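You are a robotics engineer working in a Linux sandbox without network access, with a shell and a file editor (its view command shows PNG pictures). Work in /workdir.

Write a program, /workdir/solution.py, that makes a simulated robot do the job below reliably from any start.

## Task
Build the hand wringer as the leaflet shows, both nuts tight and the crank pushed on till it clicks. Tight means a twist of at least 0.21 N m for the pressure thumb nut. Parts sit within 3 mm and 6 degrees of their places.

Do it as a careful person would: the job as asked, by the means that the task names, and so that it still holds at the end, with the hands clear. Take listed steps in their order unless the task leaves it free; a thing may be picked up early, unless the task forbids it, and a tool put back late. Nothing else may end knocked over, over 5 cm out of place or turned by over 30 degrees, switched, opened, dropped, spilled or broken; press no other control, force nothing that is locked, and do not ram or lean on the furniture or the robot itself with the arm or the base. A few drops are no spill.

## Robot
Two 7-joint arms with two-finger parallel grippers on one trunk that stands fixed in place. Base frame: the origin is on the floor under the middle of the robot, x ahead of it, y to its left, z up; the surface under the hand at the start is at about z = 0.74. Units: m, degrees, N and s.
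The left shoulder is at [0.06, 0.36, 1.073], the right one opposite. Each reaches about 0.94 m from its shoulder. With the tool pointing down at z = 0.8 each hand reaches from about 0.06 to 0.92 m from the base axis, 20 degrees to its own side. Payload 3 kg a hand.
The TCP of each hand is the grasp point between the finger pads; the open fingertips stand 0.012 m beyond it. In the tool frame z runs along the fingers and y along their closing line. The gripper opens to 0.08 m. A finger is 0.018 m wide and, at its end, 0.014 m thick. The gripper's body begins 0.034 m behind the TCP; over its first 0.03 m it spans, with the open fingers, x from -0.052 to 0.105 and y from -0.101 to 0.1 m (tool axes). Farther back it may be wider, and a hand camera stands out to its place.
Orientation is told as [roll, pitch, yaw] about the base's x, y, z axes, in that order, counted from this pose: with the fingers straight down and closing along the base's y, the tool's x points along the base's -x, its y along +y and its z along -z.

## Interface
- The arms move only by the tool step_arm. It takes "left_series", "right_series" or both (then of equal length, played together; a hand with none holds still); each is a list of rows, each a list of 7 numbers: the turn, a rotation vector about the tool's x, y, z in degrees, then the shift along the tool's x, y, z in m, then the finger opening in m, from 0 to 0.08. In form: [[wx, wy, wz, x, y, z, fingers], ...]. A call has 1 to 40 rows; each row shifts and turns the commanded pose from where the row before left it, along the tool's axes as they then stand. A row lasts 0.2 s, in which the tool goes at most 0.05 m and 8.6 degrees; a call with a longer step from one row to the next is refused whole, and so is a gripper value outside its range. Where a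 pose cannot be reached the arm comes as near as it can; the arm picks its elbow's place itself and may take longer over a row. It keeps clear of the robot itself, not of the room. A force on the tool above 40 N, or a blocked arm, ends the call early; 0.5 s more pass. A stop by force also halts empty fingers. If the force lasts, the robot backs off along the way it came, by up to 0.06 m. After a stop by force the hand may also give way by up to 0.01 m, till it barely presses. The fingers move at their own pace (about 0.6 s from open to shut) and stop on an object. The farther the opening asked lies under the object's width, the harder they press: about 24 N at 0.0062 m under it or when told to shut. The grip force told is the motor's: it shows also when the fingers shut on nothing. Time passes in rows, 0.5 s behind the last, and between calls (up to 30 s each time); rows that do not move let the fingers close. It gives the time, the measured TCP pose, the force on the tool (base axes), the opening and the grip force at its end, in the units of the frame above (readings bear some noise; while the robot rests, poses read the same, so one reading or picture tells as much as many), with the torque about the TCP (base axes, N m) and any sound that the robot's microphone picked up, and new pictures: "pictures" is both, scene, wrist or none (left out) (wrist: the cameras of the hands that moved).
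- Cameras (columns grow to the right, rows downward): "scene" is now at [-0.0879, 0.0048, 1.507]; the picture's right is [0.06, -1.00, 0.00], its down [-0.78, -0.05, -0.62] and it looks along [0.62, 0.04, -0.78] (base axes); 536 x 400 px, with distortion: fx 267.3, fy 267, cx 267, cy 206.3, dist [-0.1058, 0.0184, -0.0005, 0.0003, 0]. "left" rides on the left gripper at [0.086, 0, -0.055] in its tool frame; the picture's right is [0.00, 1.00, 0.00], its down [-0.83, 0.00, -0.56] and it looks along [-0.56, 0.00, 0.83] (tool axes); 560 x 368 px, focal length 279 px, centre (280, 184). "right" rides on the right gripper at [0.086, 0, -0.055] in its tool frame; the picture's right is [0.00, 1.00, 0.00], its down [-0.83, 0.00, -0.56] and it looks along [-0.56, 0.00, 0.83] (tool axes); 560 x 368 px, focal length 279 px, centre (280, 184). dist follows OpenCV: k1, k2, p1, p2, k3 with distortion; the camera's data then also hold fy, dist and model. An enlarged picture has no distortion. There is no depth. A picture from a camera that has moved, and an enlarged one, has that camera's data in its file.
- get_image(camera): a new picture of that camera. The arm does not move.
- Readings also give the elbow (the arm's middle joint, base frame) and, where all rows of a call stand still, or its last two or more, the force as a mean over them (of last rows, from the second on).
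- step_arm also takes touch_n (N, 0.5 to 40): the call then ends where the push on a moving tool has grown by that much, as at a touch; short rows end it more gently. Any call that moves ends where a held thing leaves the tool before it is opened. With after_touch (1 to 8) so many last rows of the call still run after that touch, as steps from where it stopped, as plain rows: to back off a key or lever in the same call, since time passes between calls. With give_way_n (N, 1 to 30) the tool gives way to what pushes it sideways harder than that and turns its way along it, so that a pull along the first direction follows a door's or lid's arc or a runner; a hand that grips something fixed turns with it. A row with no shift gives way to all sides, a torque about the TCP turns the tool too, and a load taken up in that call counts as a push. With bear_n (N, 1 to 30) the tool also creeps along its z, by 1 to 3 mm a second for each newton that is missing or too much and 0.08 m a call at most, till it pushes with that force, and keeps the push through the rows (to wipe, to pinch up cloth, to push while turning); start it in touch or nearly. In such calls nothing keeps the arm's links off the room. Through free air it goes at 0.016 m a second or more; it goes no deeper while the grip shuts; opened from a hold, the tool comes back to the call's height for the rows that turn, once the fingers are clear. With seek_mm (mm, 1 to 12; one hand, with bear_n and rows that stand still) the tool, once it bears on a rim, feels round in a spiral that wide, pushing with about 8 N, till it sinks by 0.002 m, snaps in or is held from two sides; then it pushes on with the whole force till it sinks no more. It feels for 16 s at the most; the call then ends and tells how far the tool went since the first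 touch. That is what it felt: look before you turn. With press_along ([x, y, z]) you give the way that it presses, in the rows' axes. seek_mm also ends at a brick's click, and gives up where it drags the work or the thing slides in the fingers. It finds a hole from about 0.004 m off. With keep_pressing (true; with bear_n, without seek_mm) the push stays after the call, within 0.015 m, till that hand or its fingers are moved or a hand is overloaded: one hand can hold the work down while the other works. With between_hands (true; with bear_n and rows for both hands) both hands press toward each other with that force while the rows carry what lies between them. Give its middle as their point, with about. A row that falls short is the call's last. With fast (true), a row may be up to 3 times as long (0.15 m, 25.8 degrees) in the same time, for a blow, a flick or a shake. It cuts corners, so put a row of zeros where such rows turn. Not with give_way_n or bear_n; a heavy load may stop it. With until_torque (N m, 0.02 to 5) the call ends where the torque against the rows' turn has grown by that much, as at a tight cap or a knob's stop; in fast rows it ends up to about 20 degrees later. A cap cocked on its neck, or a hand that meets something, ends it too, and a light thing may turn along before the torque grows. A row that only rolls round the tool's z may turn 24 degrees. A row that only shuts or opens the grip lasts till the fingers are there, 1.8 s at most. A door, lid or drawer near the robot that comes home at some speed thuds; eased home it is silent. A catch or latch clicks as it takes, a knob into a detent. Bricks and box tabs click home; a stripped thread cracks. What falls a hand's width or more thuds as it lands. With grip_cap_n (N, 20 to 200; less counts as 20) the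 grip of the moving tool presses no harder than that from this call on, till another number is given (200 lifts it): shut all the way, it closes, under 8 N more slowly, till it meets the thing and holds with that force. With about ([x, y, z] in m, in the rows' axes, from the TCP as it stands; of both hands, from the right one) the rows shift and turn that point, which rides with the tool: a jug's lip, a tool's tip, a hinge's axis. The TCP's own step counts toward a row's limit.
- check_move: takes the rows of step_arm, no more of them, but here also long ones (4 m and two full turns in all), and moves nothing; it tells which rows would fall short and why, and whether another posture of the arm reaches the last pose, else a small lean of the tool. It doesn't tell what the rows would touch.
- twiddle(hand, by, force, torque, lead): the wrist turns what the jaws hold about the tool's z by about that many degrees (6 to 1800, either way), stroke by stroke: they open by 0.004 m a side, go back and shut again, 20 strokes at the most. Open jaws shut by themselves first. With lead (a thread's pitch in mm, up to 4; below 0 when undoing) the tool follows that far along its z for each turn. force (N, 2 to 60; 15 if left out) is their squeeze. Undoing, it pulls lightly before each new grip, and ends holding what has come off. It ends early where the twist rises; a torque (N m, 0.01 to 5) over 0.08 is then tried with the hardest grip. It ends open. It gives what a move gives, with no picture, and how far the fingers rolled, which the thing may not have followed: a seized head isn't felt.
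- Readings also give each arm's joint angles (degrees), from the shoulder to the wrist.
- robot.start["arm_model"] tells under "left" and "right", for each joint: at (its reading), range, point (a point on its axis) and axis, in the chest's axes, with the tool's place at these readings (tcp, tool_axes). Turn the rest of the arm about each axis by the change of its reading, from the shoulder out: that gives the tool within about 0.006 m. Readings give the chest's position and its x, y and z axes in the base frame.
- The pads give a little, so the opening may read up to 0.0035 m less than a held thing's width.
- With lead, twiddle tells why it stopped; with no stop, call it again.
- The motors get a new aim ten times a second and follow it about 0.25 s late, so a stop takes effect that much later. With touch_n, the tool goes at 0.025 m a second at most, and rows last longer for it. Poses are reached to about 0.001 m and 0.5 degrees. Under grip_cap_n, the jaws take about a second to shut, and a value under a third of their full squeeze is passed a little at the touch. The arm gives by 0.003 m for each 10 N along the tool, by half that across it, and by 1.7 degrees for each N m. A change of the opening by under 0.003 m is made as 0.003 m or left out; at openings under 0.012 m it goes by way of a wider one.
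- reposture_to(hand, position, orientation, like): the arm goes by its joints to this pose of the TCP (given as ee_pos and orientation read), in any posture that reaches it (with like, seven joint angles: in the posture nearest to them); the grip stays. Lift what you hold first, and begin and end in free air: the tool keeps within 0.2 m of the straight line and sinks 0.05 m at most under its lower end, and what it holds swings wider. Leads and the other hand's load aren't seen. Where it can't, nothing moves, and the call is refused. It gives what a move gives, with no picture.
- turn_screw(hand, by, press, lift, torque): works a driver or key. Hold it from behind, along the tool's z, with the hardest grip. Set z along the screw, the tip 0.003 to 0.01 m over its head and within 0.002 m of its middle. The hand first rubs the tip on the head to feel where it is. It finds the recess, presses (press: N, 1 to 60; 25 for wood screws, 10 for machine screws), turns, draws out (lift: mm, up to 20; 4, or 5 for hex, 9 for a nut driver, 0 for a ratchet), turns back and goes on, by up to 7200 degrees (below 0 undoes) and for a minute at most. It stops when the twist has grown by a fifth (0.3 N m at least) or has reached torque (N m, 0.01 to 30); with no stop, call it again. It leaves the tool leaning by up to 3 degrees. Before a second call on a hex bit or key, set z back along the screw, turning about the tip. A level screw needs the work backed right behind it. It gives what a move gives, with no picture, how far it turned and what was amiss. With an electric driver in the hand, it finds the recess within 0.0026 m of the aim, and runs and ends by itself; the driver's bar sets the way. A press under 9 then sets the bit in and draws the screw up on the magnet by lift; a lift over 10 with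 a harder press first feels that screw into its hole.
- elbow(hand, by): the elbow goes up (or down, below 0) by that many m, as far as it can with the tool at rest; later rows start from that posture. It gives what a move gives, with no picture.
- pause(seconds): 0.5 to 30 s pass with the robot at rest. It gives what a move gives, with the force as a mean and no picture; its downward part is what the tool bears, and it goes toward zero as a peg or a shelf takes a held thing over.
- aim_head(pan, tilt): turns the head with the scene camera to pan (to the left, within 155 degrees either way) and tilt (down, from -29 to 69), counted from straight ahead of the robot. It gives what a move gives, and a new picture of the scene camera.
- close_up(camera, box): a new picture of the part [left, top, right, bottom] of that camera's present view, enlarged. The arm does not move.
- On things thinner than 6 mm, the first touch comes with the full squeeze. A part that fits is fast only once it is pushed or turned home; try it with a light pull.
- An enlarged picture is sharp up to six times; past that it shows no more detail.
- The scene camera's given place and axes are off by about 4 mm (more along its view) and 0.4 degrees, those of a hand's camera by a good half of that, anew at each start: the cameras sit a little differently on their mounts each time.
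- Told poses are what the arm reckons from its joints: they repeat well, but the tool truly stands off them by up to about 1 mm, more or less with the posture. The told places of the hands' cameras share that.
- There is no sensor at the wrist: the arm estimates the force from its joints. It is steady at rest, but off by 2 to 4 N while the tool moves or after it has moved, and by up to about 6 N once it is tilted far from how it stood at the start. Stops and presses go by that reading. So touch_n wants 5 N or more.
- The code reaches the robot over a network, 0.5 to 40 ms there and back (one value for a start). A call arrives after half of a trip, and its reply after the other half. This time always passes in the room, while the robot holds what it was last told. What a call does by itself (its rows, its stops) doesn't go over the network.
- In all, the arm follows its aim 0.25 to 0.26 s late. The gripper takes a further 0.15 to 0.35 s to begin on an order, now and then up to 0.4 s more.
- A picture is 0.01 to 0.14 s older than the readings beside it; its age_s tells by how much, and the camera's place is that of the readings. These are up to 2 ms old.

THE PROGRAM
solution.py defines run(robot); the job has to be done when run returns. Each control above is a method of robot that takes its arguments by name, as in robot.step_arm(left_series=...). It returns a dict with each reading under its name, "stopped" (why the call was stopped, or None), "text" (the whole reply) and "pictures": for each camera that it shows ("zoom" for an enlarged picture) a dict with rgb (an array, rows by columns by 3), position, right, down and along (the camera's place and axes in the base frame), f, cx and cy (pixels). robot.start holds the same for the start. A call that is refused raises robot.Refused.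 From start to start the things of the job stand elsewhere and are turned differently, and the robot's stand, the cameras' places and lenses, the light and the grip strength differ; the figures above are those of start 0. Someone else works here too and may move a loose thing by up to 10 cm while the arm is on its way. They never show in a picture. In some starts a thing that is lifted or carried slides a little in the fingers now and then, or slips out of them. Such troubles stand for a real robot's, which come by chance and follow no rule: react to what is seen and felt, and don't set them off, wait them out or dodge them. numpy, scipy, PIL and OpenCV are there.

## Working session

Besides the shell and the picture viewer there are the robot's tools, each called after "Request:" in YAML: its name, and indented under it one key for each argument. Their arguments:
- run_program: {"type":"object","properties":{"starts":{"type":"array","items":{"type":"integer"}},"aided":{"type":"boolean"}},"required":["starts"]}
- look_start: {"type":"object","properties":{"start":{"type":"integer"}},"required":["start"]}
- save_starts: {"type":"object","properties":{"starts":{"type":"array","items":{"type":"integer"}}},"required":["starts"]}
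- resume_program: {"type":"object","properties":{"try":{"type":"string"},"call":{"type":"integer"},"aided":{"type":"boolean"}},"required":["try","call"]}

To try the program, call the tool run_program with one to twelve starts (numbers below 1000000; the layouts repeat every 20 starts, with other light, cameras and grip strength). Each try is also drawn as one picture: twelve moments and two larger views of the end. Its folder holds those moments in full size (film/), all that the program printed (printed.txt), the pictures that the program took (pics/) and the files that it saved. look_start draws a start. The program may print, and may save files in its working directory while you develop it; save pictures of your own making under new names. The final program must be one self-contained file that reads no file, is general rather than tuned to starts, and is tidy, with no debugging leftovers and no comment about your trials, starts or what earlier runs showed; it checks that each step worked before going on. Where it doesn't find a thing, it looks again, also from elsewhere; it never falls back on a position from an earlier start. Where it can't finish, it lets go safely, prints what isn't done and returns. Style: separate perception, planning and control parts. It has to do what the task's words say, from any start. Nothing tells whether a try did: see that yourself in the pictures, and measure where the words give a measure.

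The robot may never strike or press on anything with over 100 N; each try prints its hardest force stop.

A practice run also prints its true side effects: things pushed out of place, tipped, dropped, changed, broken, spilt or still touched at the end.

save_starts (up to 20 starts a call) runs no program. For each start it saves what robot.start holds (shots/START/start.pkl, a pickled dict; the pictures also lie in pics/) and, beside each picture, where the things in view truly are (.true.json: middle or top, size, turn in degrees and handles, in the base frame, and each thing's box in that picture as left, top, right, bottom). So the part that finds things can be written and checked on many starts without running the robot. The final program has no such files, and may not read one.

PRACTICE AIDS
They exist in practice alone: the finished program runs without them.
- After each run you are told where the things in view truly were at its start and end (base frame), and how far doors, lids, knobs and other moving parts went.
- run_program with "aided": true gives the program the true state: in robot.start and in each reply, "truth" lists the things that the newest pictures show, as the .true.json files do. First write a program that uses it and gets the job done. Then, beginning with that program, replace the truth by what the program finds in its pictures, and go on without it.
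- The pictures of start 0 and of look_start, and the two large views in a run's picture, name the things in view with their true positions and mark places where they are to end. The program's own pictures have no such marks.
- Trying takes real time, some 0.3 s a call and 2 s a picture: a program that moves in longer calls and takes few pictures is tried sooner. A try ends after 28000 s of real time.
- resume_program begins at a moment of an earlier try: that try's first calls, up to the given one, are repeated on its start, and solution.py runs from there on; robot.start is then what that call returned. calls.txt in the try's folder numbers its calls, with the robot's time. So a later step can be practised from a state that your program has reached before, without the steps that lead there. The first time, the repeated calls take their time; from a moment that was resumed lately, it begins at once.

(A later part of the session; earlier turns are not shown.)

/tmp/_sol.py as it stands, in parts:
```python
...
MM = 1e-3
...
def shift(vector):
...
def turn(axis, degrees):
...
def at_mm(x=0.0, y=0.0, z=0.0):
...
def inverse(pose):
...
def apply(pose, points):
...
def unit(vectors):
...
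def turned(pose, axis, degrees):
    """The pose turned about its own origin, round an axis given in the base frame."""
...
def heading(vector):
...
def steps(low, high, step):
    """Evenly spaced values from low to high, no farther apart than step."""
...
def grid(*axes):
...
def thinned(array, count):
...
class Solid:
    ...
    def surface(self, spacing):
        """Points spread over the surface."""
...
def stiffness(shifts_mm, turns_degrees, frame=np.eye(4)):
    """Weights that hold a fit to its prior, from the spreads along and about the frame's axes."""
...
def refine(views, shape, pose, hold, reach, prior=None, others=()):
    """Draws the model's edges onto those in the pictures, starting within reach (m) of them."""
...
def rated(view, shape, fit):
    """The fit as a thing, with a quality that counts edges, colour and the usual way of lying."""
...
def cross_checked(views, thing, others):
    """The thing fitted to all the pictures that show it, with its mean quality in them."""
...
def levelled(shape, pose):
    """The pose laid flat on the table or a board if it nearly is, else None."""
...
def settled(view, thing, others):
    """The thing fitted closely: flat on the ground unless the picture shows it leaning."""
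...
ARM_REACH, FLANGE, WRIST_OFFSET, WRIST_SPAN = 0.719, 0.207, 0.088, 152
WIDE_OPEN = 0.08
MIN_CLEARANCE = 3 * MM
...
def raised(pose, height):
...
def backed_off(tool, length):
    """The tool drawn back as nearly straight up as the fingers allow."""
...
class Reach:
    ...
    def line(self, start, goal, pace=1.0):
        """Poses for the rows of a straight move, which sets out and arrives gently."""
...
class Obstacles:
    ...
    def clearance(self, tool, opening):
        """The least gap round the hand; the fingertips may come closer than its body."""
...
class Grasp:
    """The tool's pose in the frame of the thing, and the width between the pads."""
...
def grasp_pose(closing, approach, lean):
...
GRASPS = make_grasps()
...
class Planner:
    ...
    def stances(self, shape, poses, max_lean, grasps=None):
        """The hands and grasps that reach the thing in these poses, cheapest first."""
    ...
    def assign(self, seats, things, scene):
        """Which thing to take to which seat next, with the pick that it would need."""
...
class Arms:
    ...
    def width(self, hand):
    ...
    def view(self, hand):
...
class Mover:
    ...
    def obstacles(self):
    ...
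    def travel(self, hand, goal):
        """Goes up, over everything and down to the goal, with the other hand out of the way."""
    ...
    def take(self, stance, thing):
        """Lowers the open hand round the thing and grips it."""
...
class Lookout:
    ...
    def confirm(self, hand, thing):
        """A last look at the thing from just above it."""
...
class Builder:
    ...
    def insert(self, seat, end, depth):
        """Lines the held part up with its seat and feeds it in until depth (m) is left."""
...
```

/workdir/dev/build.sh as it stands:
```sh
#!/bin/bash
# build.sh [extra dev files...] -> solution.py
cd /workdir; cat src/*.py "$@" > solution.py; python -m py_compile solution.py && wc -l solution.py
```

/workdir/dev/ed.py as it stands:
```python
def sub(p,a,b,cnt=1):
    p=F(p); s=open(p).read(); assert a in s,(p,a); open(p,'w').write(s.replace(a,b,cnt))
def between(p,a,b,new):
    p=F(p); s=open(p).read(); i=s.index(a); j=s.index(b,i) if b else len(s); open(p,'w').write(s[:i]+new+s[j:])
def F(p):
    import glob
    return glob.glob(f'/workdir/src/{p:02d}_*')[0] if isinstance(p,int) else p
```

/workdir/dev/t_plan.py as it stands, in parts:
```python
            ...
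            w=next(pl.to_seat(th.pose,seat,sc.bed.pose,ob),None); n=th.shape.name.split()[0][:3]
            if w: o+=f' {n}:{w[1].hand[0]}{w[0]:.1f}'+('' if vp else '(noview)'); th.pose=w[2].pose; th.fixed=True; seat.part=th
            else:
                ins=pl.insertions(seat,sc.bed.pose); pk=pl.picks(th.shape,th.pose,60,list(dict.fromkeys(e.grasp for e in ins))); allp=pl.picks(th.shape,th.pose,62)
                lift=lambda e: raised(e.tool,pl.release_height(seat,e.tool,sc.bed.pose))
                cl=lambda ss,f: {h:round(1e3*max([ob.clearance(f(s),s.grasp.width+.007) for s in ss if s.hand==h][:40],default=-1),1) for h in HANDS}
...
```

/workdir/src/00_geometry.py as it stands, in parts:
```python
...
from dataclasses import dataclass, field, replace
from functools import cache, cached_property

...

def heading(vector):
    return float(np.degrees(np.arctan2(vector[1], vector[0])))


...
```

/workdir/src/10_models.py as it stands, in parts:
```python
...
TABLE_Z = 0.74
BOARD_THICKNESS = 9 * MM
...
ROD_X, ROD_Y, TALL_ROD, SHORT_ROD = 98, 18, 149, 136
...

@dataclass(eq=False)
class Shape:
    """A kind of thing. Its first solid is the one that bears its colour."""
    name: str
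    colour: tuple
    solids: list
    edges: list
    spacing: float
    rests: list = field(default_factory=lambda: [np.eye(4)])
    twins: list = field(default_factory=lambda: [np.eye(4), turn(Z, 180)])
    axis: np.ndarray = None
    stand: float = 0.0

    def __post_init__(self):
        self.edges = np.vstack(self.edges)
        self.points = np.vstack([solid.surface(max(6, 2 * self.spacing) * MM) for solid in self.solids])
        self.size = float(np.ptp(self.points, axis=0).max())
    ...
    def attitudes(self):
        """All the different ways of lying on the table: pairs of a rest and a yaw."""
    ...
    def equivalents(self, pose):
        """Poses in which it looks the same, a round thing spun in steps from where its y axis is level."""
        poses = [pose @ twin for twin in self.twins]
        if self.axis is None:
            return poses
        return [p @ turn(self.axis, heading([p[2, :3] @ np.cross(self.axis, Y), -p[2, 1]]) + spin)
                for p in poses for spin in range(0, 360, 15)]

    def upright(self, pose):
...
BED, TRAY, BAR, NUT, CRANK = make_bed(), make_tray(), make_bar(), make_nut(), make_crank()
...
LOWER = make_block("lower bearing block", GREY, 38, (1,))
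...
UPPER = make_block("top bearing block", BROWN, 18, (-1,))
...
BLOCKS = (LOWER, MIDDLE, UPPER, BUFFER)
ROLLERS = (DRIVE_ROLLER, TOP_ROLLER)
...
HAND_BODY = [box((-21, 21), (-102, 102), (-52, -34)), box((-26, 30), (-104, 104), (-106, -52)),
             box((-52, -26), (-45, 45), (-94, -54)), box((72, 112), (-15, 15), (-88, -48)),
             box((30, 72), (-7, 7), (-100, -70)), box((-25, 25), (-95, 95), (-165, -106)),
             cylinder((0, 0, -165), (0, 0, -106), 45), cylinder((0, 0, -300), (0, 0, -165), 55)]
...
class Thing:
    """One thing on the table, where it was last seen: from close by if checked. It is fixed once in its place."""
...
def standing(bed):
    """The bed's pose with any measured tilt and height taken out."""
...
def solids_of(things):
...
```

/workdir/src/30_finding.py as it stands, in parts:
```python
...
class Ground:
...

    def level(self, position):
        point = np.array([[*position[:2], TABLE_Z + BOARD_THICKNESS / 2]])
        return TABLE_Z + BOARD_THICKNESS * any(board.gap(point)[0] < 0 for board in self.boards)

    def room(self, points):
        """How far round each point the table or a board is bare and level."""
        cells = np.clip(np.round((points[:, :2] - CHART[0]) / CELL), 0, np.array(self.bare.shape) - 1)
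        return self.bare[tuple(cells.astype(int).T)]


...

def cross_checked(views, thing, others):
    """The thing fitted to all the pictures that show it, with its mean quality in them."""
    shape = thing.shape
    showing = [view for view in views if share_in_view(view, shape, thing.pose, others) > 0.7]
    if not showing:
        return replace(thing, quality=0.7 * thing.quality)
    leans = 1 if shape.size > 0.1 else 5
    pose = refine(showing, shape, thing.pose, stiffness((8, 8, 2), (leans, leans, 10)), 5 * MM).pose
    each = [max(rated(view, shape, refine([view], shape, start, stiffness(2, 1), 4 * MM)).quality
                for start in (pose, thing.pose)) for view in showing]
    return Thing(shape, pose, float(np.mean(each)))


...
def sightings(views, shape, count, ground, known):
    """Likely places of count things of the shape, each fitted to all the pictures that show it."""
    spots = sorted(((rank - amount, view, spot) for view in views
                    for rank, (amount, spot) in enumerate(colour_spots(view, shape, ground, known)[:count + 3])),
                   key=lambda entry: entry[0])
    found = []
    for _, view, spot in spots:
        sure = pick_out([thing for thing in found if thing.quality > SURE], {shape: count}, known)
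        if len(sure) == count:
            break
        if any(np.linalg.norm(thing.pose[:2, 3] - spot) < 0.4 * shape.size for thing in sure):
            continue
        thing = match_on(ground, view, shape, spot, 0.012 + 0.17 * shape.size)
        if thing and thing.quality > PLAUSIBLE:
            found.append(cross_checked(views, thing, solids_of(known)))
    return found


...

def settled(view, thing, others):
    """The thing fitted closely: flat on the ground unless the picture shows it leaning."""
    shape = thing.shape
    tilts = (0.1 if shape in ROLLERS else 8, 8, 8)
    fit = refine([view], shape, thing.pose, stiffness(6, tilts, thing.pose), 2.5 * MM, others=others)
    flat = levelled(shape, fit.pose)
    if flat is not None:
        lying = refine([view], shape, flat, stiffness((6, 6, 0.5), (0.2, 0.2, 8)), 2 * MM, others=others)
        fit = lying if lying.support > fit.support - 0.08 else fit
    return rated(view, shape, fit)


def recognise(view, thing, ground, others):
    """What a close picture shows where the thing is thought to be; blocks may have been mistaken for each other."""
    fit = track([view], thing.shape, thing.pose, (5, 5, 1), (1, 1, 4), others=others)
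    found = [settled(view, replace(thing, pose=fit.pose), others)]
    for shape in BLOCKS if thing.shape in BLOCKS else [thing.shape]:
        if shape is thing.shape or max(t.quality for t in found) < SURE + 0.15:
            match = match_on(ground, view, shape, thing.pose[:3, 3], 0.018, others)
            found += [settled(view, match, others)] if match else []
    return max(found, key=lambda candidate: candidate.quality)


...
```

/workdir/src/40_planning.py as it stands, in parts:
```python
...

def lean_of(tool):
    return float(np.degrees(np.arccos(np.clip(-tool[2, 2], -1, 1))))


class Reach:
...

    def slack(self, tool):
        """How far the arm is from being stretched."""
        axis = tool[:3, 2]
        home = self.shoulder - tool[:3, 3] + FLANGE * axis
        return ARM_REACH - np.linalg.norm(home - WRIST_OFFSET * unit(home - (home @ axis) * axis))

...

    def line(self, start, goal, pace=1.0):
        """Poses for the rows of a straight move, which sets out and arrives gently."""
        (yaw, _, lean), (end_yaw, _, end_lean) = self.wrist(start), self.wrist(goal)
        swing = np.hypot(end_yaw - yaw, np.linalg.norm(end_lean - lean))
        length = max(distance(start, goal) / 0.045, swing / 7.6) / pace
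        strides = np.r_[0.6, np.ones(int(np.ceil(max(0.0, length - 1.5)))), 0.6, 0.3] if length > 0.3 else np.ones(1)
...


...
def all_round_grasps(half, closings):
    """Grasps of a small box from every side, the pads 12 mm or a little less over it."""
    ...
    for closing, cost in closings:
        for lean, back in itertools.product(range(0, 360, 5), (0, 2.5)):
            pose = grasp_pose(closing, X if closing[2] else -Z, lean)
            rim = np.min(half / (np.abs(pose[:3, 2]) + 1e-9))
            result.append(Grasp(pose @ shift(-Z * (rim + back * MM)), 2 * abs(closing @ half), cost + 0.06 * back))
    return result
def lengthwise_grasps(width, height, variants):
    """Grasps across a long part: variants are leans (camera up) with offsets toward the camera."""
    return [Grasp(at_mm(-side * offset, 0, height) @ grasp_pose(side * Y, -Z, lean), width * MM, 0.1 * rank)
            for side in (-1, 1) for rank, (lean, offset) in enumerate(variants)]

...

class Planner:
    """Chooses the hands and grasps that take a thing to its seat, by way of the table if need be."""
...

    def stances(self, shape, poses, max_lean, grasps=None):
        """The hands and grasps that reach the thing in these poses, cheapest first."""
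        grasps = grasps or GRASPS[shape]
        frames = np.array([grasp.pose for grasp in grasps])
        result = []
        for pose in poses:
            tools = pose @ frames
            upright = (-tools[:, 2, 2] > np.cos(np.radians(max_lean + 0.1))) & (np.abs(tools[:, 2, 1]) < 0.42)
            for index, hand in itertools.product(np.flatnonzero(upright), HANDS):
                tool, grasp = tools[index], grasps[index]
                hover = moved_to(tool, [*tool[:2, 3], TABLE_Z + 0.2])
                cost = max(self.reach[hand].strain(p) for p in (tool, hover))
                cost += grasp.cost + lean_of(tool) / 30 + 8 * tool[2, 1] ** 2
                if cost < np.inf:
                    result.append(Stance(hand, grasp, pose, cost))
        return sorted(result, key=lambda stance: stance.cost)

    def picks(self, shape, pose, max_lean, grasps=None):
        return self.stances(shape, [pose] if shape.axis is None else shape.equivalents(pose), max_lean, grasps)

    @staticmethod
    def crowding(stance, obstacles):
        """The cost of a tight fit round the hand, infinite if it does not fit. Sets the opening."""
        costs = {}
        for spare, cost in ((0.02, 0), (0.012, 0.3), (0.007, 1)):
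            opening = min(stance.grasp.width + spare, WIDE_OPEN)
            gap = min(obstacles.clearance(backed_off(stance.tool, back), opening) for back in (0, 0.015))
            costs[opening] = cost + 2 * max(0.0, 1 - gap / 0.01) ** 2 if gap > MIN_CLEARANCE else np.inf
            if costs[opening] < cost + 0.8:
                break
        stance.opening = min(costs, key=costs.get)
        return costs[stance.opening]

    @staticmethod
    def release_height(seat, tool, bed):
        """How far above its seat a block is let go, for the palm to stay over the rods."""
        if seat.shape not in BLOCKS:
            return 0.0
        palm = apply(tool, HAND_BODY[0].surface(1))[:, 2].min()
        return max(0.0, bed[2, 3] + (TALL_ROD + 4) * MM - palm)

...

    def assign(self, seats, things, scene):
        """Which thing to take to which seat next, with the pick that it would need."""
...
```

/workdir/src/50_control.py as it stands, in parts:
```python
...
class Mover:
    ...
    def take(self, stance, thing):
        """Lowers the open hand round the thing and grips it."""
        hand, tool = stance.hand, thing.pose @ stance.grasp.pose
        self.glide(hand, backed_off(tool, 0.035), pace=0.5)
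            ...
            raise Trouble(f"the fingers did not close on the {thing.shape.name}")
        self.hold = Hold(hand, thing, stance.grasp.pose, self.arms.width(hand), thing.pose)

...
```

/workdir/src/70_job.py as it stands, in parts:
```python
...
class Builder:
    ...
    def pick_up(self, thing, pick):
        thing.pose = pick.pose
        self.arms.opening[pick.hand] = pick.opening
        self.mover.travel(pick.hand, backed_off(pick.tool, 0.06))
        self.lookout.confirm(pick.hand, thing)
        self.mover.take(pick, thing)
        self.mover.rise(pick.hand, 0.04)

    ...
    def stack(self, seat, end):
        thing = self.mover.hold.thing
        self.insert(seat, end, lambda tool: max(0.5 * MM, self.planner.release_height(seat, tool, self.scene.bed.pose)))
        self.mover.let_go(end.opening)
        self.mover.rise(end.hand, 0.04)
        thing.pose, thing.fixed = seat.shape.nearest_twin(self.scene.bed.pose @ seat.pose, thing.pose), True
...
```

```bash
cd /workdir; python - <<'EOF'
exec(open('dev/ed.py').read())
between(30,"    def level(self, position):","    def room(self",'''    def levels(self, points):
        flat = np.c_[points[:, :2], np.full(len(points), TABLE_Z + BOARD_THICKNESS / 2)]
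        return TABLE_Z + BOARD_THICKNESS * np.any([board.gap(flat) < 0 for board in self.boards], 0)

    def level(self, position):
        return float(np.max(self.levels(np.array([position]))))

    def put_down(self, shape, pose, eye):
        """The pose laid flat if it nearly is, else slid along the line of sight until it touches."""
        flat, points = levelled(shape, pose), apply(pose, shape.points)
        sight = pose[:3, 3] - eye
        gap = np.min(points[:, 2] - self.levels(points)) - shape.stand
        return shift(-gap * sight / sight[2]) @ pose if flat is None else flat

''')
sub(30,"def cross_checked(views, thing, others):","def cross_checked(views, thing, ground, others):")
sub(30,"    return Thing(shape, pose, float(np.mean(each)))","    return Thing(shape, ground.put_down(shape, pose, showing[0].eye), float(np.mean(each)))")
sub(30,"cross_checked(views, thing, solids_of(known))","cross_checked(views, thing, ground, solids_of(known))")
between(30,"def settled(","def recognise",'''def settled(view, thing, ground, others):
    """The thing fitted closely, resting on the ground unless the picture clearly shows otherwise."""
    shape = thing.shape
    leaning = stiffness(0, 0) if False else stiffness(6, (0.1 if shape in ROLLERS else 8, 8, 8), thing.pose)
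    free = refine([view], shape, thing.pose, leaning, 2.5 * MM, others=others)
    start = ground.put_down(shape, free.pose, view.eye)
    hold = leaning + stiffness((6, 6, 1.5), 90) if levelled(shape, start) is None else stiffness((6, 6, 0.5), (0.2, 0.2, 8))
    resting = refine([view], shape, start, hold, 2 * MM, others=others)
    if resting.support > free.support - 0.06:
        return rated(view, shape, resting)
    return rated(view, shape, replace(free, support=free.support - 0.06))


'''.replace("stiffness(0, 0) if False else ",""))
sub(30,"replace(thing, pose=fit.pose), others)]","replace(thing, pose=fit.pose), ground, others)]")
sub(30,"settled(view, match, others)","settled(view, match, ground, others)")
between(40,"    def slack(self","    def line(self",'''    def slack(self, tools):
        """How far the arm is from being stretched."""
        axis = tools[..., :3, 2]
        home = self.shoulder - tools[..., :3, 3] + FLANGE * axis
        aside = home - np.sum(home * axis, -1, keepdims=True) * axis
        return ARM_REACH - np.linalg.norm(home - WRIST_OFFSET * unit(aside), axis=-1)

    def yaw(self, tools):
        """The tool's yaw within the wrist's range, and its offset from mid range."""
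        across, axis = tools[..., :3, 0], tools[..., :3, 2]
        middle = heading(tools[..., :3, 3] - FLANGE * axis - self.shoulder) - 45 * self.side
        offset = (heading(-across - axis * across[..., 2:] / (1 - axis[..., 2:])) - middle + 180) % 360 - 180
        return middle + offset, offset

    def wrist(self, tool):
        """The tool's yaw and its lean as a rotation vector in degrees."""
        yaw = self.yaw(tool)[0]
        return yaw, apply(turn(Z, -yaw), unit(np.cross(-Z, tool[:3, 2])) * lean_of(tool))

    def strain(self, tools):
        """A cost that grows toward the arm's limits and is infinite beyond them."""
        slack, offset = self.slack(tools), np.abs(self.yaw(tools)[1])
        stretched, folded = np.maximum(0, 1 - slack / 0.05), np.maximum(0, slack - 0.42) / 0.05
        cost = (offset / 130) ** 4 + 2 * stretched ** 2 + folded + 0.5 * (ARM_REACH - slack)
        return np.where((slack > 2 * MM) & (offset < WRIST_SPAN), cost, np.inf)

''')
sub(40,"(yaw, _, lean), (end_yaw, _, end_lean) =","(yaw, lean), (end_yaw, end_lean) =")
sub(40,'''def lean_of(tool):
    return float(np.degrees(np.arccos(np.clip(-tool[2, 2], -1, 1))))''','''def righted(tool):
    """The tool rolled about its grasp point until it closes level."""
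    return turned(tool, unit(np.cross(Z, tool[:3, 1])), np.degrees(np.arcsin(tool[2, 1])))


def lean_of(tools):
    return np.degrees(np.arccos(np.clip(-tools[..., 2, 2], -1, 1)))''')
sub(0,'''def heading(vector):
    return float(np.degrees(np.arctan2(vector[1], vector[0])))''','''def heading(vectors):
    return np.degrees(np.arctan2(vectors[..., 1], vectors[..., 0]))''')
sub(10,"heading([p[2, :3] @ np.cross(self.axis, Y), -p[2, 1]])","heading(np.array([p[2, :3] @ np.cross(self.axis, Y), -p[2, 1]]))")
sub(40,"for lean, back in itertools.product(range(0, 360, 5), (0, 2.5)):","for lean, back in itertools.product(range(0, 360, 5), (0, 2.5, 5)):")
sub(40,"cost + 0.06 * back))","cost + 0.025 * back ** 2))")
sub(40,'''    return [Grasp(at_mm(-side * offset, 0, height) @ grasp_pose(side * Y, -Z, lean), width * MM, 0.1 * rank)
            for side in (-1, 1) for rank, (lean, offset) in enumerate(variants)]''','''    return [Grasp(at_mm(-side * offset, 0, height + back) @ grasp_pose(side * Y, -Z, lean), width * MM, 0.1 * rank + back / 2)
            for side in (-1, 1) for rank, (lean, offset) in enumerate(variants) for back in (0, 3)]''')
between(40,"@dataclass(eq=False)\nclass Stance:","class Planner:",'''@dataclass(eq=False)
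class Stance:
    """A hand at a thing; crowding and opening are known once the room round it has been checked."""
    hand: str
    grasp: Grasp
    tool: np.ndarray
    cost: float
    crowding: float = None
    opening: float = None

    @property
    def pose(self):
        return self.tool @ inverse(self.grasp.pose)


''')
between(40,"    def stances(self, shape","    def assign(self",'''    def stances(self, shape, poses, max_lean, grasps=None):
        """The hands and grasps that reach the thing in these poses, cheapest first."""
        grasps = grasps or GRASPS[shape]
        tools = np.reshape(poses, (-1, 1, 4, 4)) @ np.array([grasp.pose for grasp in grasps])
        handy = (lean_of(tools) < max_lean + 0.1) & (np.abs(tools[..., 2, 1]) < 0.5)
        options = [(grasps[index], tool, 8 * tool[2, 1] ** 2) for index, tool in zip(np.nonzero(handy)[1], tools[handy])]
        options += [(grasp, righted(tool), 0.5 + 2 * cost) for grasp, tool, cost in options if cost > 0.05]
        tools = np.reshape([tool for _, tool, _ in options], (-1, 4, 4))
        hovers = tools.copy()
        hovers[:, 2, 3] = TABLE_Z + 0.2
        result = []
        for hand, reach in self.reach.items():
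            strains = np.maximum(reach.strain(tools), reach.strain(hovers)) + lean_of(tools) / 30
            result += [Stance(hand, grasp, tool, strain + cost + grasp.cost)
                       for (grasp, tool, cost), strain in zip(options, strains) if strain < np.inf]
        return sorted(result, key=lambda stance: stance.cost)

    def picks(self, shape, pose, max_lean, grasps=None):
        return self.stances(shape, [pose] if shape.axis is None else shape.equivalents(pose), max_lean, grasps)

    @staticmethod
    def crowding(stance, obstacles, height=0.0):
        """The cost of a tight fit round the hand, held that much higher; infinite if it does not fit."""
        if stance.crowding is None:
            tool, stance.crowding = raised(stance.tool, height), np.inf
            for spare, cost in ((0.007, 1), (0.012, 0.3), (0.02, 0)):
                opening = min(stance.grasp.width + spare, WIDE_OPEN)
                gap = min(obstacles.clearance(backed_off(tool, back), opening) for back in (0, 0.015))
                cost += 2 * max(0.0, 1 - gap / 0.01) ** 2
                if gap < MIN_CLEARANCE or cost > stance.crowding:
                    break
                stance.crowding, stance.opening = cost, opening
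        return stance.crowding

    @staticmethod
    def release_height(seat, tool, bed):
        """How far above its seat a block is let go, for the palm to stay over the rods."""
        if seat.shape not in BLOCKS:
            return 0.0
        palm = apply(tool, HAND_BODY[0].surface(1))[:, 2].min()
        return max(0.0, bed[2, 3] + (TALL_ROD + 4) * MM - palm)

    def insertions(self, seat, bed):
        max_lean = 0 if seat.shape is NUT else 50 if seat.shape is CRANK else 30
        return self.stances(seat.shape, seat.poses(standing(bed)), max_lean)

    def pairs(self, picks, ends, obstacles, end_height=lambda end: 0.0):
        """Yields a pick with a way of setting the thing down in the same grasp, roughly cheapest first."""
        ways = {}
        for end in ends:
            ways.setdefault((end.hand, end.grasp), []).append(end)
        queue = [(pick.cost + end.cost, order, False, pick, end) for order, (pick, end) in
                 enumerate((pick, end) for pick in picks for end in ways.get((pick.hand, pick.grasp), []))]
        heapq.heapify(queue)
        while queue:
            cost, order, checked, pick, end = heapq.heappop(queue)
            if checked:
                yield cost, pick, end
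            elif self.crowding(pick, obstacles) < np.inf and self.crowding(end, obstacles, end_height(end)) < np.inf:
                heapq.heappush(queue, (cost + pick.crowding + end.crowding, order, True, pick, end))

    def to_seat(self, pose, seat, bed, obstacles, insertions=None):
        """Yields the ways to take the thing from that pose straight to its seat."""
        insertions = insertions or self.insertions(seat, bed)
        grasps = list(dict.fromkeys(end.grasp for end in insertions))
        picks = self.picks(seat.shape, pose, 60, grasps) if grasps else []
        return self.pairs(picks, insertions, obstacles, lambda end: self.release_height(seat, end.tool, bed))

    @staticmethod
    def free_spots(ground, obstacles, near, count):
        """Open places on the table and the boards, the roomiest and nearest first."""
        spots = grid(np.arange(0.3, 0.9, 0.015), np.arange(-0.6, 0.6, 0.015))
        low = obstacles.points[(obstacles.points[:, 2] < TABLE_Z + 0.06) & (obstacles.points[:, 2] > TABLE_Z + 0.01)]
        room = np.minimum(ground.room(spots), cKDTree(low[:, :2]).query(spots)[0])
        merit = np.minimum(room, 0.07) - 0.08 * np.linalg.norm(spots - near[:2], axis=1)
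        chosen = []
        for spot in spots[room > 0.03][np.argsort(-merit[room > 0.03])]:
            if len(chosen) < count and all(np.linalg.norm(spot - other) > 0.05 for other in chosen):
                chosen.append(spot)
        return chosen

    @staticmethod
    def lodgings(shape, rest, spot, ground, tree):
        """The poses in which the shape has room to lie at the spot."""
        poses = [shape.resting(rest, yaw, *spot, ground.level(spot)) for r, yaw in shape.attitudes[::2] if r is rest]
        outlines = [apply(pose, thinned(shape.points, 200)) for pose in poses]
        return [pose for pose, points in zip(poses, outlines)
                if ground.room(points).min() > 0.006 and tree.query(points)[0].min() > 0.01]

    def by_table(self, thing, seat, bed, ground, obstacles):
        """Yields ways to lay the thing down again: ready for its seat if possible, else on another face."""
        shape, insertions, tree = thing.shape, self.insertions(seat, bed), cKDTree(obstacles.points)
        picks = [pick for pick in self.picks(shape, thing.pose, 62)[:900] if self.crowding(pick, obstacles) < np.inf]
        grasps = list(dict.fromkeys(pick.grasp for pick in picks))
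        near = (thing.pose[:3, 3] + bed[:3, 3] + [0.45, 0, 0]) / 3
        spots = self.free_spots(ground, obstacles, near, 40) if picks and insertions else []
        for rest in shape.rests:
            ready = shape.upright(rest) or shape is CRANK
            for spot in spots if ready or not shape.upright(thing.pose) else []:
                poses = [pose for pose in self.lodgings(shape, rest, spot, ground, tree)
                         if not ready or next(self.to_seat(pose, seat, bed, obstacles, insertions), None)]
                ends = self.stances(shape, [twin for pose in poses for twin in shape.equivalents(pose)], 62, grasps)
                yield from itertools.islice(self.pairs(picks, ends, obstacles), 2)

''')
sub(0,"from functools import cache, cached_property","from functools import cached_property")
sub(70,'''        thing.pose = pick.pose
        self.arms.opening[pick.hand] = pick.opening
        self.mover.travel(pick.hand, backed_off(pick.tool, 0.06))
        self.lookout.confirm(pick.hand, thing)
        self.mover.take(pick, thing)
''','''        approach = inverse(thing.pose) @ pick.tool
        self.arms.opening[pick.hand] = pick.opening
        self.mover.travel(pick.hand, backed_off(pick.tool, 0.06))
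        self.lookout.confirm(pick.hand, thing)
        self.mover.take(replace(pick, tool=thing.pose @ approach), thing)
''')
sub(50,"hand, tool = stance.hand, thing.pose @ stance.grasp.pose","hand, tool = stance.hand, stance.tool")
sub(50,"self.arms.width(hand), thing.pose)","self.arms.width(hand), stance.pose)")
EOF
python dev/ev_survey.py '011_*' >/dev/null; for l in 0 1 2 3 4 5 6 7 8 9; do echo $l; done | xargs -P2 -I{} sh -c 'timeout 100 python -u dev/t_plan.py r {} 2>&1 | sed s/np.float64//g || echo {} TIMEOUT'
```

```text
0 yaw -76 (0.4s) low:l1.1 low:r1.0 dri:r2.2 cre:r1.9 mid:r0.9 mid:l0.9 red:l1.7 top:l1.4 top:r1.8 rub:r1.8 rub:r1.8 top:l1.8 thu:l1.0 thu:r1.2 cra:r2.4 11s
1 cream drive roller [ 0.72 -0.13  0.77] zaxis [-0.  0.  1.] ends 40 {'left': (9.3), 'right': -1000.0} picks 68 {'left': (-2.0), 'right': (11.9)} all 68 {'left': (-2.0), 'right': (11.9)}
1 yaw -106 (0.3s) low:l0.8 low:l0.9 dri:l3.6 cre:RELAY(1s)r1.9 cre:l1.9 mid:l0.9 mid:l1.2 red:l1.8 top:l1.3 top:r1.6 rub:r1.9 rub:l3.6 top:l2.0 thu:r1.7 thu:l2.0 cra:r2.8 11s
2 yaw 174 (0.4s) low:l0.9 low:r3.6 dri:r2.4 cre:r3.6 mid:r1.0 mid:l2.3 red:l2.3 top:r1.4 top:l2.9 rub:r1.7 rub:l3.4 top:l2.1 thu:r1.2 thu:l2.9 cra:r2.8 6s
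4 drip tray [ 0.53 -0.18  0.75] zaxis [ 0. -0.  1.] ends 32 {'left': (7.9), 'right': (7.9)} picks 12 {'left': (1.9), 'right': (1.9)} all 12 {'left': (1.9), 'right': (1.9)}
4 yaw 137 (0.4s) low:r1.6 dri:RELAY(0s)FAIL cre:r2.7 mid:r0.9 mid:l1.0 red:l1.8 top:l1.3 top:r1.9 rub:l1.9 rub:l3.9 top:l1.8 thu:l1.1 thu:r1.2 cra:r4.0 12s
3 lower bearing block [ 0.39 -0.31  0.77] zaxis [-0.09 -0.19 -0.98] ends 474 {'left': (12.5), 'right': (12.5)} picks 0 {'left': -1000.0, 'right': -1000.0} all 872 {'left': 20.0, 'right': 20.0}
3 lower bearing block [0.44 0.02 0.75] zaxis [ 0.5  -0.87  0.  ] ends 474 {'left': (12.5), 'right': (12.5)} picks 12 {'left': (-16.6), 'right': (-16.6)} all 528 {'left': (13.5), 'right': (13.5)}
3 lower bearing block [0.44 0.03 0.75] zaxis [ 0.1  -0.99  0.  ] ends 474 {'left': (12.5), 'right': (12.5)} picks 6 {'left': (-3.7), 'right': (-52.5)} all 450 {'left': (13.3), 'right': (11.0)}
3 lower bearing block [0.44 0.03 0.75] zaxis [ 0.1  -0.99  0.  ] ends 474 {'left': (12.5), 'right': (12.5)} picks 6 {'left': (-3.7), 'right': (-52.5)} all 450 {'left': (13.3), 'right': (11.0)}
3 lower bearing block [0.44 0.03 0.75] zaxis [ 0.1  -0.99  0.  ] ends 474 {'left': (12.5), 'right': (12.5)} picks 6 {'left': (-3.7), 'right': (-52.5)} all 450 {'left': (13.3), 'right': (11.0)}
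3 yaw -80 (0.4s) low:l1.1 low:RELAY(13s)l6.7 low:RELAY(12s)l1.5 low:RELAY(12s)l1.5 low:RELAY(12s)l1.5 low:RELAY(13s)l1.5 dri:r2.1 cre:r2.0 mid:l0.9 mid:r1.0 red:l1.7 top:l1.3 top:r1.4 rub:r1.9 rub:r1.9 top:l1.9 thu:r1.3 thu:l1.7 cra:r2.7 78s
5 lower bearing block [ 0.55 -0.02  0.75] zaxis [0.24 0.97 0.  ] ends 456 {'left': (12.5), 'right': (12.5)} picks 7 {'left': (-23.4), 'right': (-23.4)} all 457 {'left': (13.5), 'right': (13.5)}
5 lower bearing block [0.63 0.03 0.75] zaxis [-0.31  0.95  0.  ] ends 456 {'left': (12.5), 'right': (12.5)} picks 6 {'left': (-52.5), 'right': (-20.0)} all 417 {'left': (13.5), 'right': (13.5)}
5 lower bearing block [0.63 0.03 0.75] zaxis [-0.31  0.95  0.  ] ends 456 {'left': (12.5), 'right': (12.5)} picks 6 {'left': (-52.5), 'right': (-20.0)} all 417 {'left': (13.5), 'right': (13.5)}
5 lower bearing block [0.63 0.03 0.75] zaxis [-0.31  0.95  0.  ] ends 456 {'left': (12.5), 'right': (12.5)} picks 6 {'left': (-52.5), 'right': (-20.0)} all 417 {'left': (13.5), 'right': (13.5)}
5 lower bearing block [0.63 0.03 0.75] zaxis [-0.31  0.95  0.  ] ends 456 {'left': (12.5), 'right': (12.5)} picks 6 {'left': (-52.5), 'right': (-20.0)} all 417 {'left': (13.5), 'right': (13.5)}
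5 rubber buffer [0.57 0.37 0.75] zaxis [-0. -0.  1.] ends 484 {'left': (6.8), 'right': (10.9)} picks 156 {'left': (-1.5), 'right': -1000.0} all 282 {'left': (-1.5), 'right': -1000.0}
5 yaw -166 (0.3s) low:l1.0 low:RELAY(10s)l1.7 low:RELAY(9s)l1.7 low:RELAY(9s)l1.7 low:RELAY(9s)l1.7 low:RELAY(10s)l1.7 dri:r2.6 cre:r3.9 mid:l0.9 mid:r1.0 red:l2.0 top:r1.4 top:l3.2 rub:r2.1 rub:RELAY(1s)FAIL top:l1.7 thu:l1.2 thu:l1.1 cra:r2.6 66s
7 lower bearing block [0.34 0.46 0.75] zaxis [-0.99  0.06  0.15] ends 498 {'left': (12.5), 'right': (12.5)} picks 6 {'left': (-30.2), 'right': -1000.0} all 426 {'left': (13.1), 'right': (6.4)}
7 yaw -79 (0.3s) low:r1.1 low:RELAY(2s)l7.4 low:l0.9 dri:r2.1 cre:r1.9 mid:r0.9 mid:l1.0 red:l1.7 top:l1.4 top:r1.9 rub:r1.8 rub:r1.8 top:l1.6 thu:r1.2 thu:r1.4 cra:r2.3 10s
8 yaw -85 (0.4s) low:l0.9 low:r2.2 dri:r2.1 cre:r2.0 mid:l0.9 mid:r0.9 red:l1.7 top:l1.4 top:r1.4 rub:r1.8 rub:r1.9 top:l1.9 thu:l1.1 cra:r2.4 7s
9 lower bearing block [0.37 0.28 0.78] zaxis [ 0.38  0.92 -0.03] ends 426 {'left': (12.5), 'right': (12.5)} picks 0 {'left': -1000.0, 'right': -1000.0} all 758 {'left': 20.0, 'right': 20.0}
9 yaw 178 (0.4s) low:l1.0 low:RELAY(4s)l4.6 low:l0.9 dri:r2.1 cre:r2.2 mid:l0.8 mid:r0.9 red:l1.8 top:l1.3 top:r1.4 rub:r1.7 rub:l4.1 top:l1.9 thu:l1.1 thu:r1.1 cra:r2.9 12s
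6 lower bearing block [0.62 0.48 0.78] zaxis [-0.48 -0.81 -0.35] ends 234 {'left': (11.1), 'right': (11.1)} picks 0 {'left': -1000.0, 'right': -1000.0} all 294 {'left': 20.0, 'right': -1000.0}
6 lower bearing block [ 0.59 -0.07  0.75] zaxis [-0.31  0.95  0.  ] ends 234 {'left': (11.1), 'right': (11.1)} picks 6 {'left': (-52.5), 'right': (-24.2)} all 446 {'left': (9.3), 'right': (13.5)}
6 lower bearing block [ 0.57 -0.07  0.75] zaxis [0.1  0.99 0.  ] ends 234 {'left': (11.1), 'right': (11.1)} picks 6 {'left': (-52.5), 'right': (-29.3)} all 414 {'left': (7.5), 'right': (13.5)}
6 lower bearing block [ 0.57 -0.07  0.75] zaxis [0.1  0.99 0.  ] ends 234 {'left': (11.1), 'right': (11.1)} picks 6 {'left': (-52.5), 'right': (-29.3)} all 414 {'left': (7.5), 'right': (13.5)}
6 lower bearing block [ 0.57 -0.07  0.75] zaxis [0.1  0.99 0.  ] ends 234 {'left': (11.1), 'right': (11.1)} picks 6 {'left': (-52.5), 'right': (-29.3)} all 414 {'left': (7.5), 'right': (13.5)}
6 yaw 179 (0.3s) low:r1.4 low:RELAY(14s)l6.2 low:RELAY(9s)r1.6 low:RELAY(9s)r1.6 low:RELAY(9s)r1.6 low:RELAY(9s)r1.6 dri:r2.4 cre:r3.2 mid:r1.0 mid:l1.7 red:l2.0 top:r1.4 top:l2.2 rub:r1.7 rub:l3.0 top:l2.1 thu:r1.2 thu:l1.9 cra:r2.8 60s
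```

```bash
cd /workdir; python - <<'EOF'
exec(open('dev/ed.py').read())
between(30,"    def levels(self, points):","    def room(self",'''    def levels(self, points, grown=0.0):
        flat = np.c_[points[:, :2], np.full(len(points), TABLE_Z + BOARD_THICKNESS / 2)]
        return TABLE_Z + BOARD_THICKNESS * np.any([board.gap(flat) < grown for board in self.boards], 0)

    def level(self, position):
        return float(np.max(self.levels(np.array([position]))))

    def put_down(self, shape, pose, eye):
        """The pose slid along the line of sight until it touches the ground, and laid flat if it nearly is."""
        points, sight = apply(pose, shape.points), pose[:3, 3] - eye
        least, most = (np.min(points[:, 2] - self.levels(points, doubt)) - shape.stand for doubt in (4 * MM, -4 * MM))
        pose = shift(-np.clip(0, least, most) * sight / sight[2]) @ pose
        flat = levelled(shape, pose)
        return pose if flat is None else flat

''')
between(40,"    @staticmethod\n    def release_height","    def pairs(",'''    @staticmethod
    def release_height(seat, stance, obstacles):
        """How far above its seat a block is let go, for the hand to keep clear of the rods."""
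        def fits(height):
            return obstacles.clearance(raised(stance.tool, height), stance.grasp.width + 0.01) > MIN_CLEARANCE + MM

        heights = steps(0, seat.catch, 3 * MM)[::-1] if seat.shape in BLOCKS else [0.0]
        return min(itertools.takewhile(fits, heights), default=heights[0])

    def insertions(self, seat, bed):
        return self.stances(seat.shape, seat.poses(standing(bed)), 0 if seat.shape is NUT else 50)

''')
sub(40,'''            elif self.crowding(pick, obstacles) < np.inf and self.crowding(end, obstacles, end_height(end)) < np.inf:
                heapq.heappush(queue, (cost + pick.crowding + end.crowding, order, True, pick, end))
''','''            elif self.crowding(pick, obstacles) < np.inf:
                if end.crowding is None:
                    self.crowding(end, obstacles, end_height(end))
                if end.crowding < np.inf:
                    heapq.heappush(queue, (cost + pick.crowding + end.crowding, order, True, pick, end))
''')
sub(40,"self.release_height(seat, end.tool, bed))","self.release_height(seat, end, obstacles))")
between(40,"        for rest in shape.rests:\n            ready","    def assign(",'''        overturned = shape in (LOWER, UPPER, NUT) and thing.pose[2, 2] < -0.5
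        for spot, rest in itertools.product(spots, shape.rests[1:2] if overturned else shape.rests[:2]):
            poses = [pose for pose in self.lodgings(shape, rest, spot, ground, tree)
                     if overturned or next(self.to_seat(pose, seat, bed, obstacles, insertions), None)]
            ends = self.stances(shape, [twin for pose in poses for twin in shape.equivalents(pose)], 62, grasps)
            yield from itertools.islice(self.pairs(picks, ends, obstacles), 2)

''')
sub(40,"ready for its seat if possible, else on another face.","ready for its seat, or on its side if it lies upside down.")
sub(70,'''        self.insert(seat, end, lambda tool: max(0.5 * MM, self.planner.release_height(seat, tool, self.scene.bed.pose)))
''','''        self.insert(seat, end, lambda tool: max(
            0.5 * MM, self.planner.release_height(seat, replace(end, tool=tool), self.mover.obstacles())))
''')
sub('dev/t_plan.py',"pl.release_height(seat,e.tool,sc.bed.pose)","pl.release_height(seat,e,ob)")
sub('dev/t_plan.py',"""o+=f' {n}:{w[1].hand[0]}{w[0]:.1f}'+""","""o+=f' {n}:{w[1].hand[0]}{w[0]:.1f}'+(f'[{lean_of(w[1].tool):.0f}>{lean_of(w[2].tool):.0f} h{1e3*pl.release_height(seat,w[2],ob):.0f}]' if n=='low' else '')+""")
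EOF
python dev/ev_survey.py '011_*' >/dev/null; for l in 0 1 2 3 4 5 6 7 8 9; do echo $l; done | xargs -P2 -I{} sh -c 'timeout 100 python -u dev/t_plan.py r {} 2>&1 | sed s/np.float64//g || echo {} TIMEOUT'
```

```text
1 cream drive roller [ 0.72 -0.13  0.77] zaxis [-0.  0.  1.] ends 56 {'left': (9.3), 'right': -1000.0} picks 68 {'left': (-2.0), 'right': (11.7)} all 68 {'left': (-2.0), 'right': (11.7)}
1 yaw -106 (0.3s) low:l0.7[0>0 h63] low:l0.7[0>0 h63] dri:l3.7 cre:RELAY(1s)r1.9 cre:l1.9 mid:l0.8 mid:r1.1 red:l1.8 top:l1.3 top:r1.6 rub:r1.9 rub:l3.7 top:l2.0 thu:r1.7 thu:l2.0 cra:r2.8 12s
0 yaw -76 (0.3s) low:l0.8[0>0 h63] low:r0.8[0>0 h63] dri:r2.2 cre:r1.9 mid:l0.8 mid:r0.9 red:l1.7 top:l1.4 top:r1.9 rub:r1.8 rub:r1.8 top:l1.8 thu:l1.0 thu:r1.2 cra:r2.4 13s
2 yaw 174 (0.4s) low:l0.7[0>0 h63] low:r3.9[25>25 h57] dri:r2.3 cre:r3.6 mid:r0.9 mid:l2.5 red:l2.3 top:r1.4 top:l3.1 rub:r1.7 rub:l3.4 top:l2.1 thu:r1.2 thu:l4.0 cra:r2.7 8s
4 yaw 137 (0.4s) low:r1.7[19>0 h63] dri:r2.2 cre:r2.7 mid:l0.8 mid:r0.8 red:l1.8 top:l1.3 top:r1.9 rub:l1.9 rub:l3.9 top:l1.9 thu:l1.1 thu:r1.2 cra:r4.1 15s
5 lower bearing block [ 0.55 -0.02  0.75] zaxis [ 0.24  0.97 -0.  ] ends 372 {'left': (7.0), 'right': (7.0)} picks 43 {'left': (-15.5), 'right': (-15.5)} all 457 {'left': (13.5), 'right': (13.5)}
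5 yaw -166 (0.4s) low:l1.0[12>0 h63] low:RELAY(4s)r1.7 low:l6.6[40>50 h33] dri:r2.6 cre:r3.9 mid:l0.8 mid:r1.1 red:l2.0 top:r1.4 top:l1.4 rub:l1.7 rub:r2.1 top:l1.7 thu:l1.2 thu:l1.1 cra:r2.6 24s
3 lower bearing block [ 0.39 -0.31  0.77] zaxis [-0.09 -0.19 -0.98] ends 774 {'left': (7.0), 'right': (7.0)} picks 0 {'left': -1000.0, 'right': -1000.0} all 872 {'left': 20.0, 'right': 20.0}
3 lower bearing block [0.44 0.02 0.75] zaxis [ 0.5  -0.87  0.  ] ends 774 {'left': (7.0), 'right': (7.0)} picks 60 {'left': (-16.6), 'right': (-16.6)} all 528 {'left': (13.5), 'right': (13.5)}
3 yaw -80 (0.4s) low:l1.3[0>0 h63] low:RELAY(5s)l6.7 low:RELAY(6s)l1.5 low:l5.2[45>45 h21] dri:r2.1 cre:r2.0 mid:l0.8 mid:r0.9 red:l1.7 top:l1.3 top:r1.4 rub:r1.9 rub:r1.9 top:l1.9 thu:r1.3 thu:l1.7 cra:r2.7 52s
7 yaw -79 (0.4s) low:l1.0[0>0 h63] low:l8.3[31>50 h24] dri:r2.1 cre:r1.9 mid:r0.8 mid:l0.9 red:l1.7 top:l1.4 top:r1.7 rub:r1.8 rub:r1.8 top:l1.6 thu:r1.2 thu:r1.4 cra:r2.3 9s
6 lower bearing block [0.62 0.48 0.77] zaxis [-0.48 -0.81 -0.35] ends 402 {'left': (7.0), 'right': (6.5)} picks 0 {'left': -1000.0, 'right': -1000.0} all 294 {'left': 20.0, 'right': -1000.0}
6 yaw 179 (0.4s) low:r1.7[17>0 h63] low:RELAY(5s)l9.4 low:r6.3[40>50 h33] dri:r2.4 cre:r3.2 mid:r0.8 mid:l1.6 red:l2.0 top:r1.4 top:l2.2 rub:r1.7 rub:l3.0 top:l2.1 thu:r1.2 thu:l1.9 cra:r2.8 21s
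8 yaw -85 (0.4s) low:l0.7[0>0 h63] low:r2.4[5>5 h63] dri:r2.2 cre:r2.0 mid:l0.8 mid:r0.8 red:l1.7 top:l1.4 top:r1.4 rub:r1.8 rub:r1.9 top:l1.9 thu:l1.1 cra:r2.3 9s
9 yaw 178 (0.4s) low:l0.9[0>0 h63] low:l4.2[42>50 h3] dri:r2.2 cre:r2.2 mid:l0.7 mid:r0.8 red:l1.8 top:l1.3 top:r1.4 rub:r1.7 rub:l4.5 top:l1.9 thu:l1.1 thu:r1.1 cra:r2.9 10s
```

```bash
cd /workdir; dev/build.sh dev/dbg.py; df -h /workdir | tail -1; du -sh runs/012_start0
```

```text
2003 solution.py
/dev/vda        252G  2.1G   80G   3% /
34M	runs/012_start0
```

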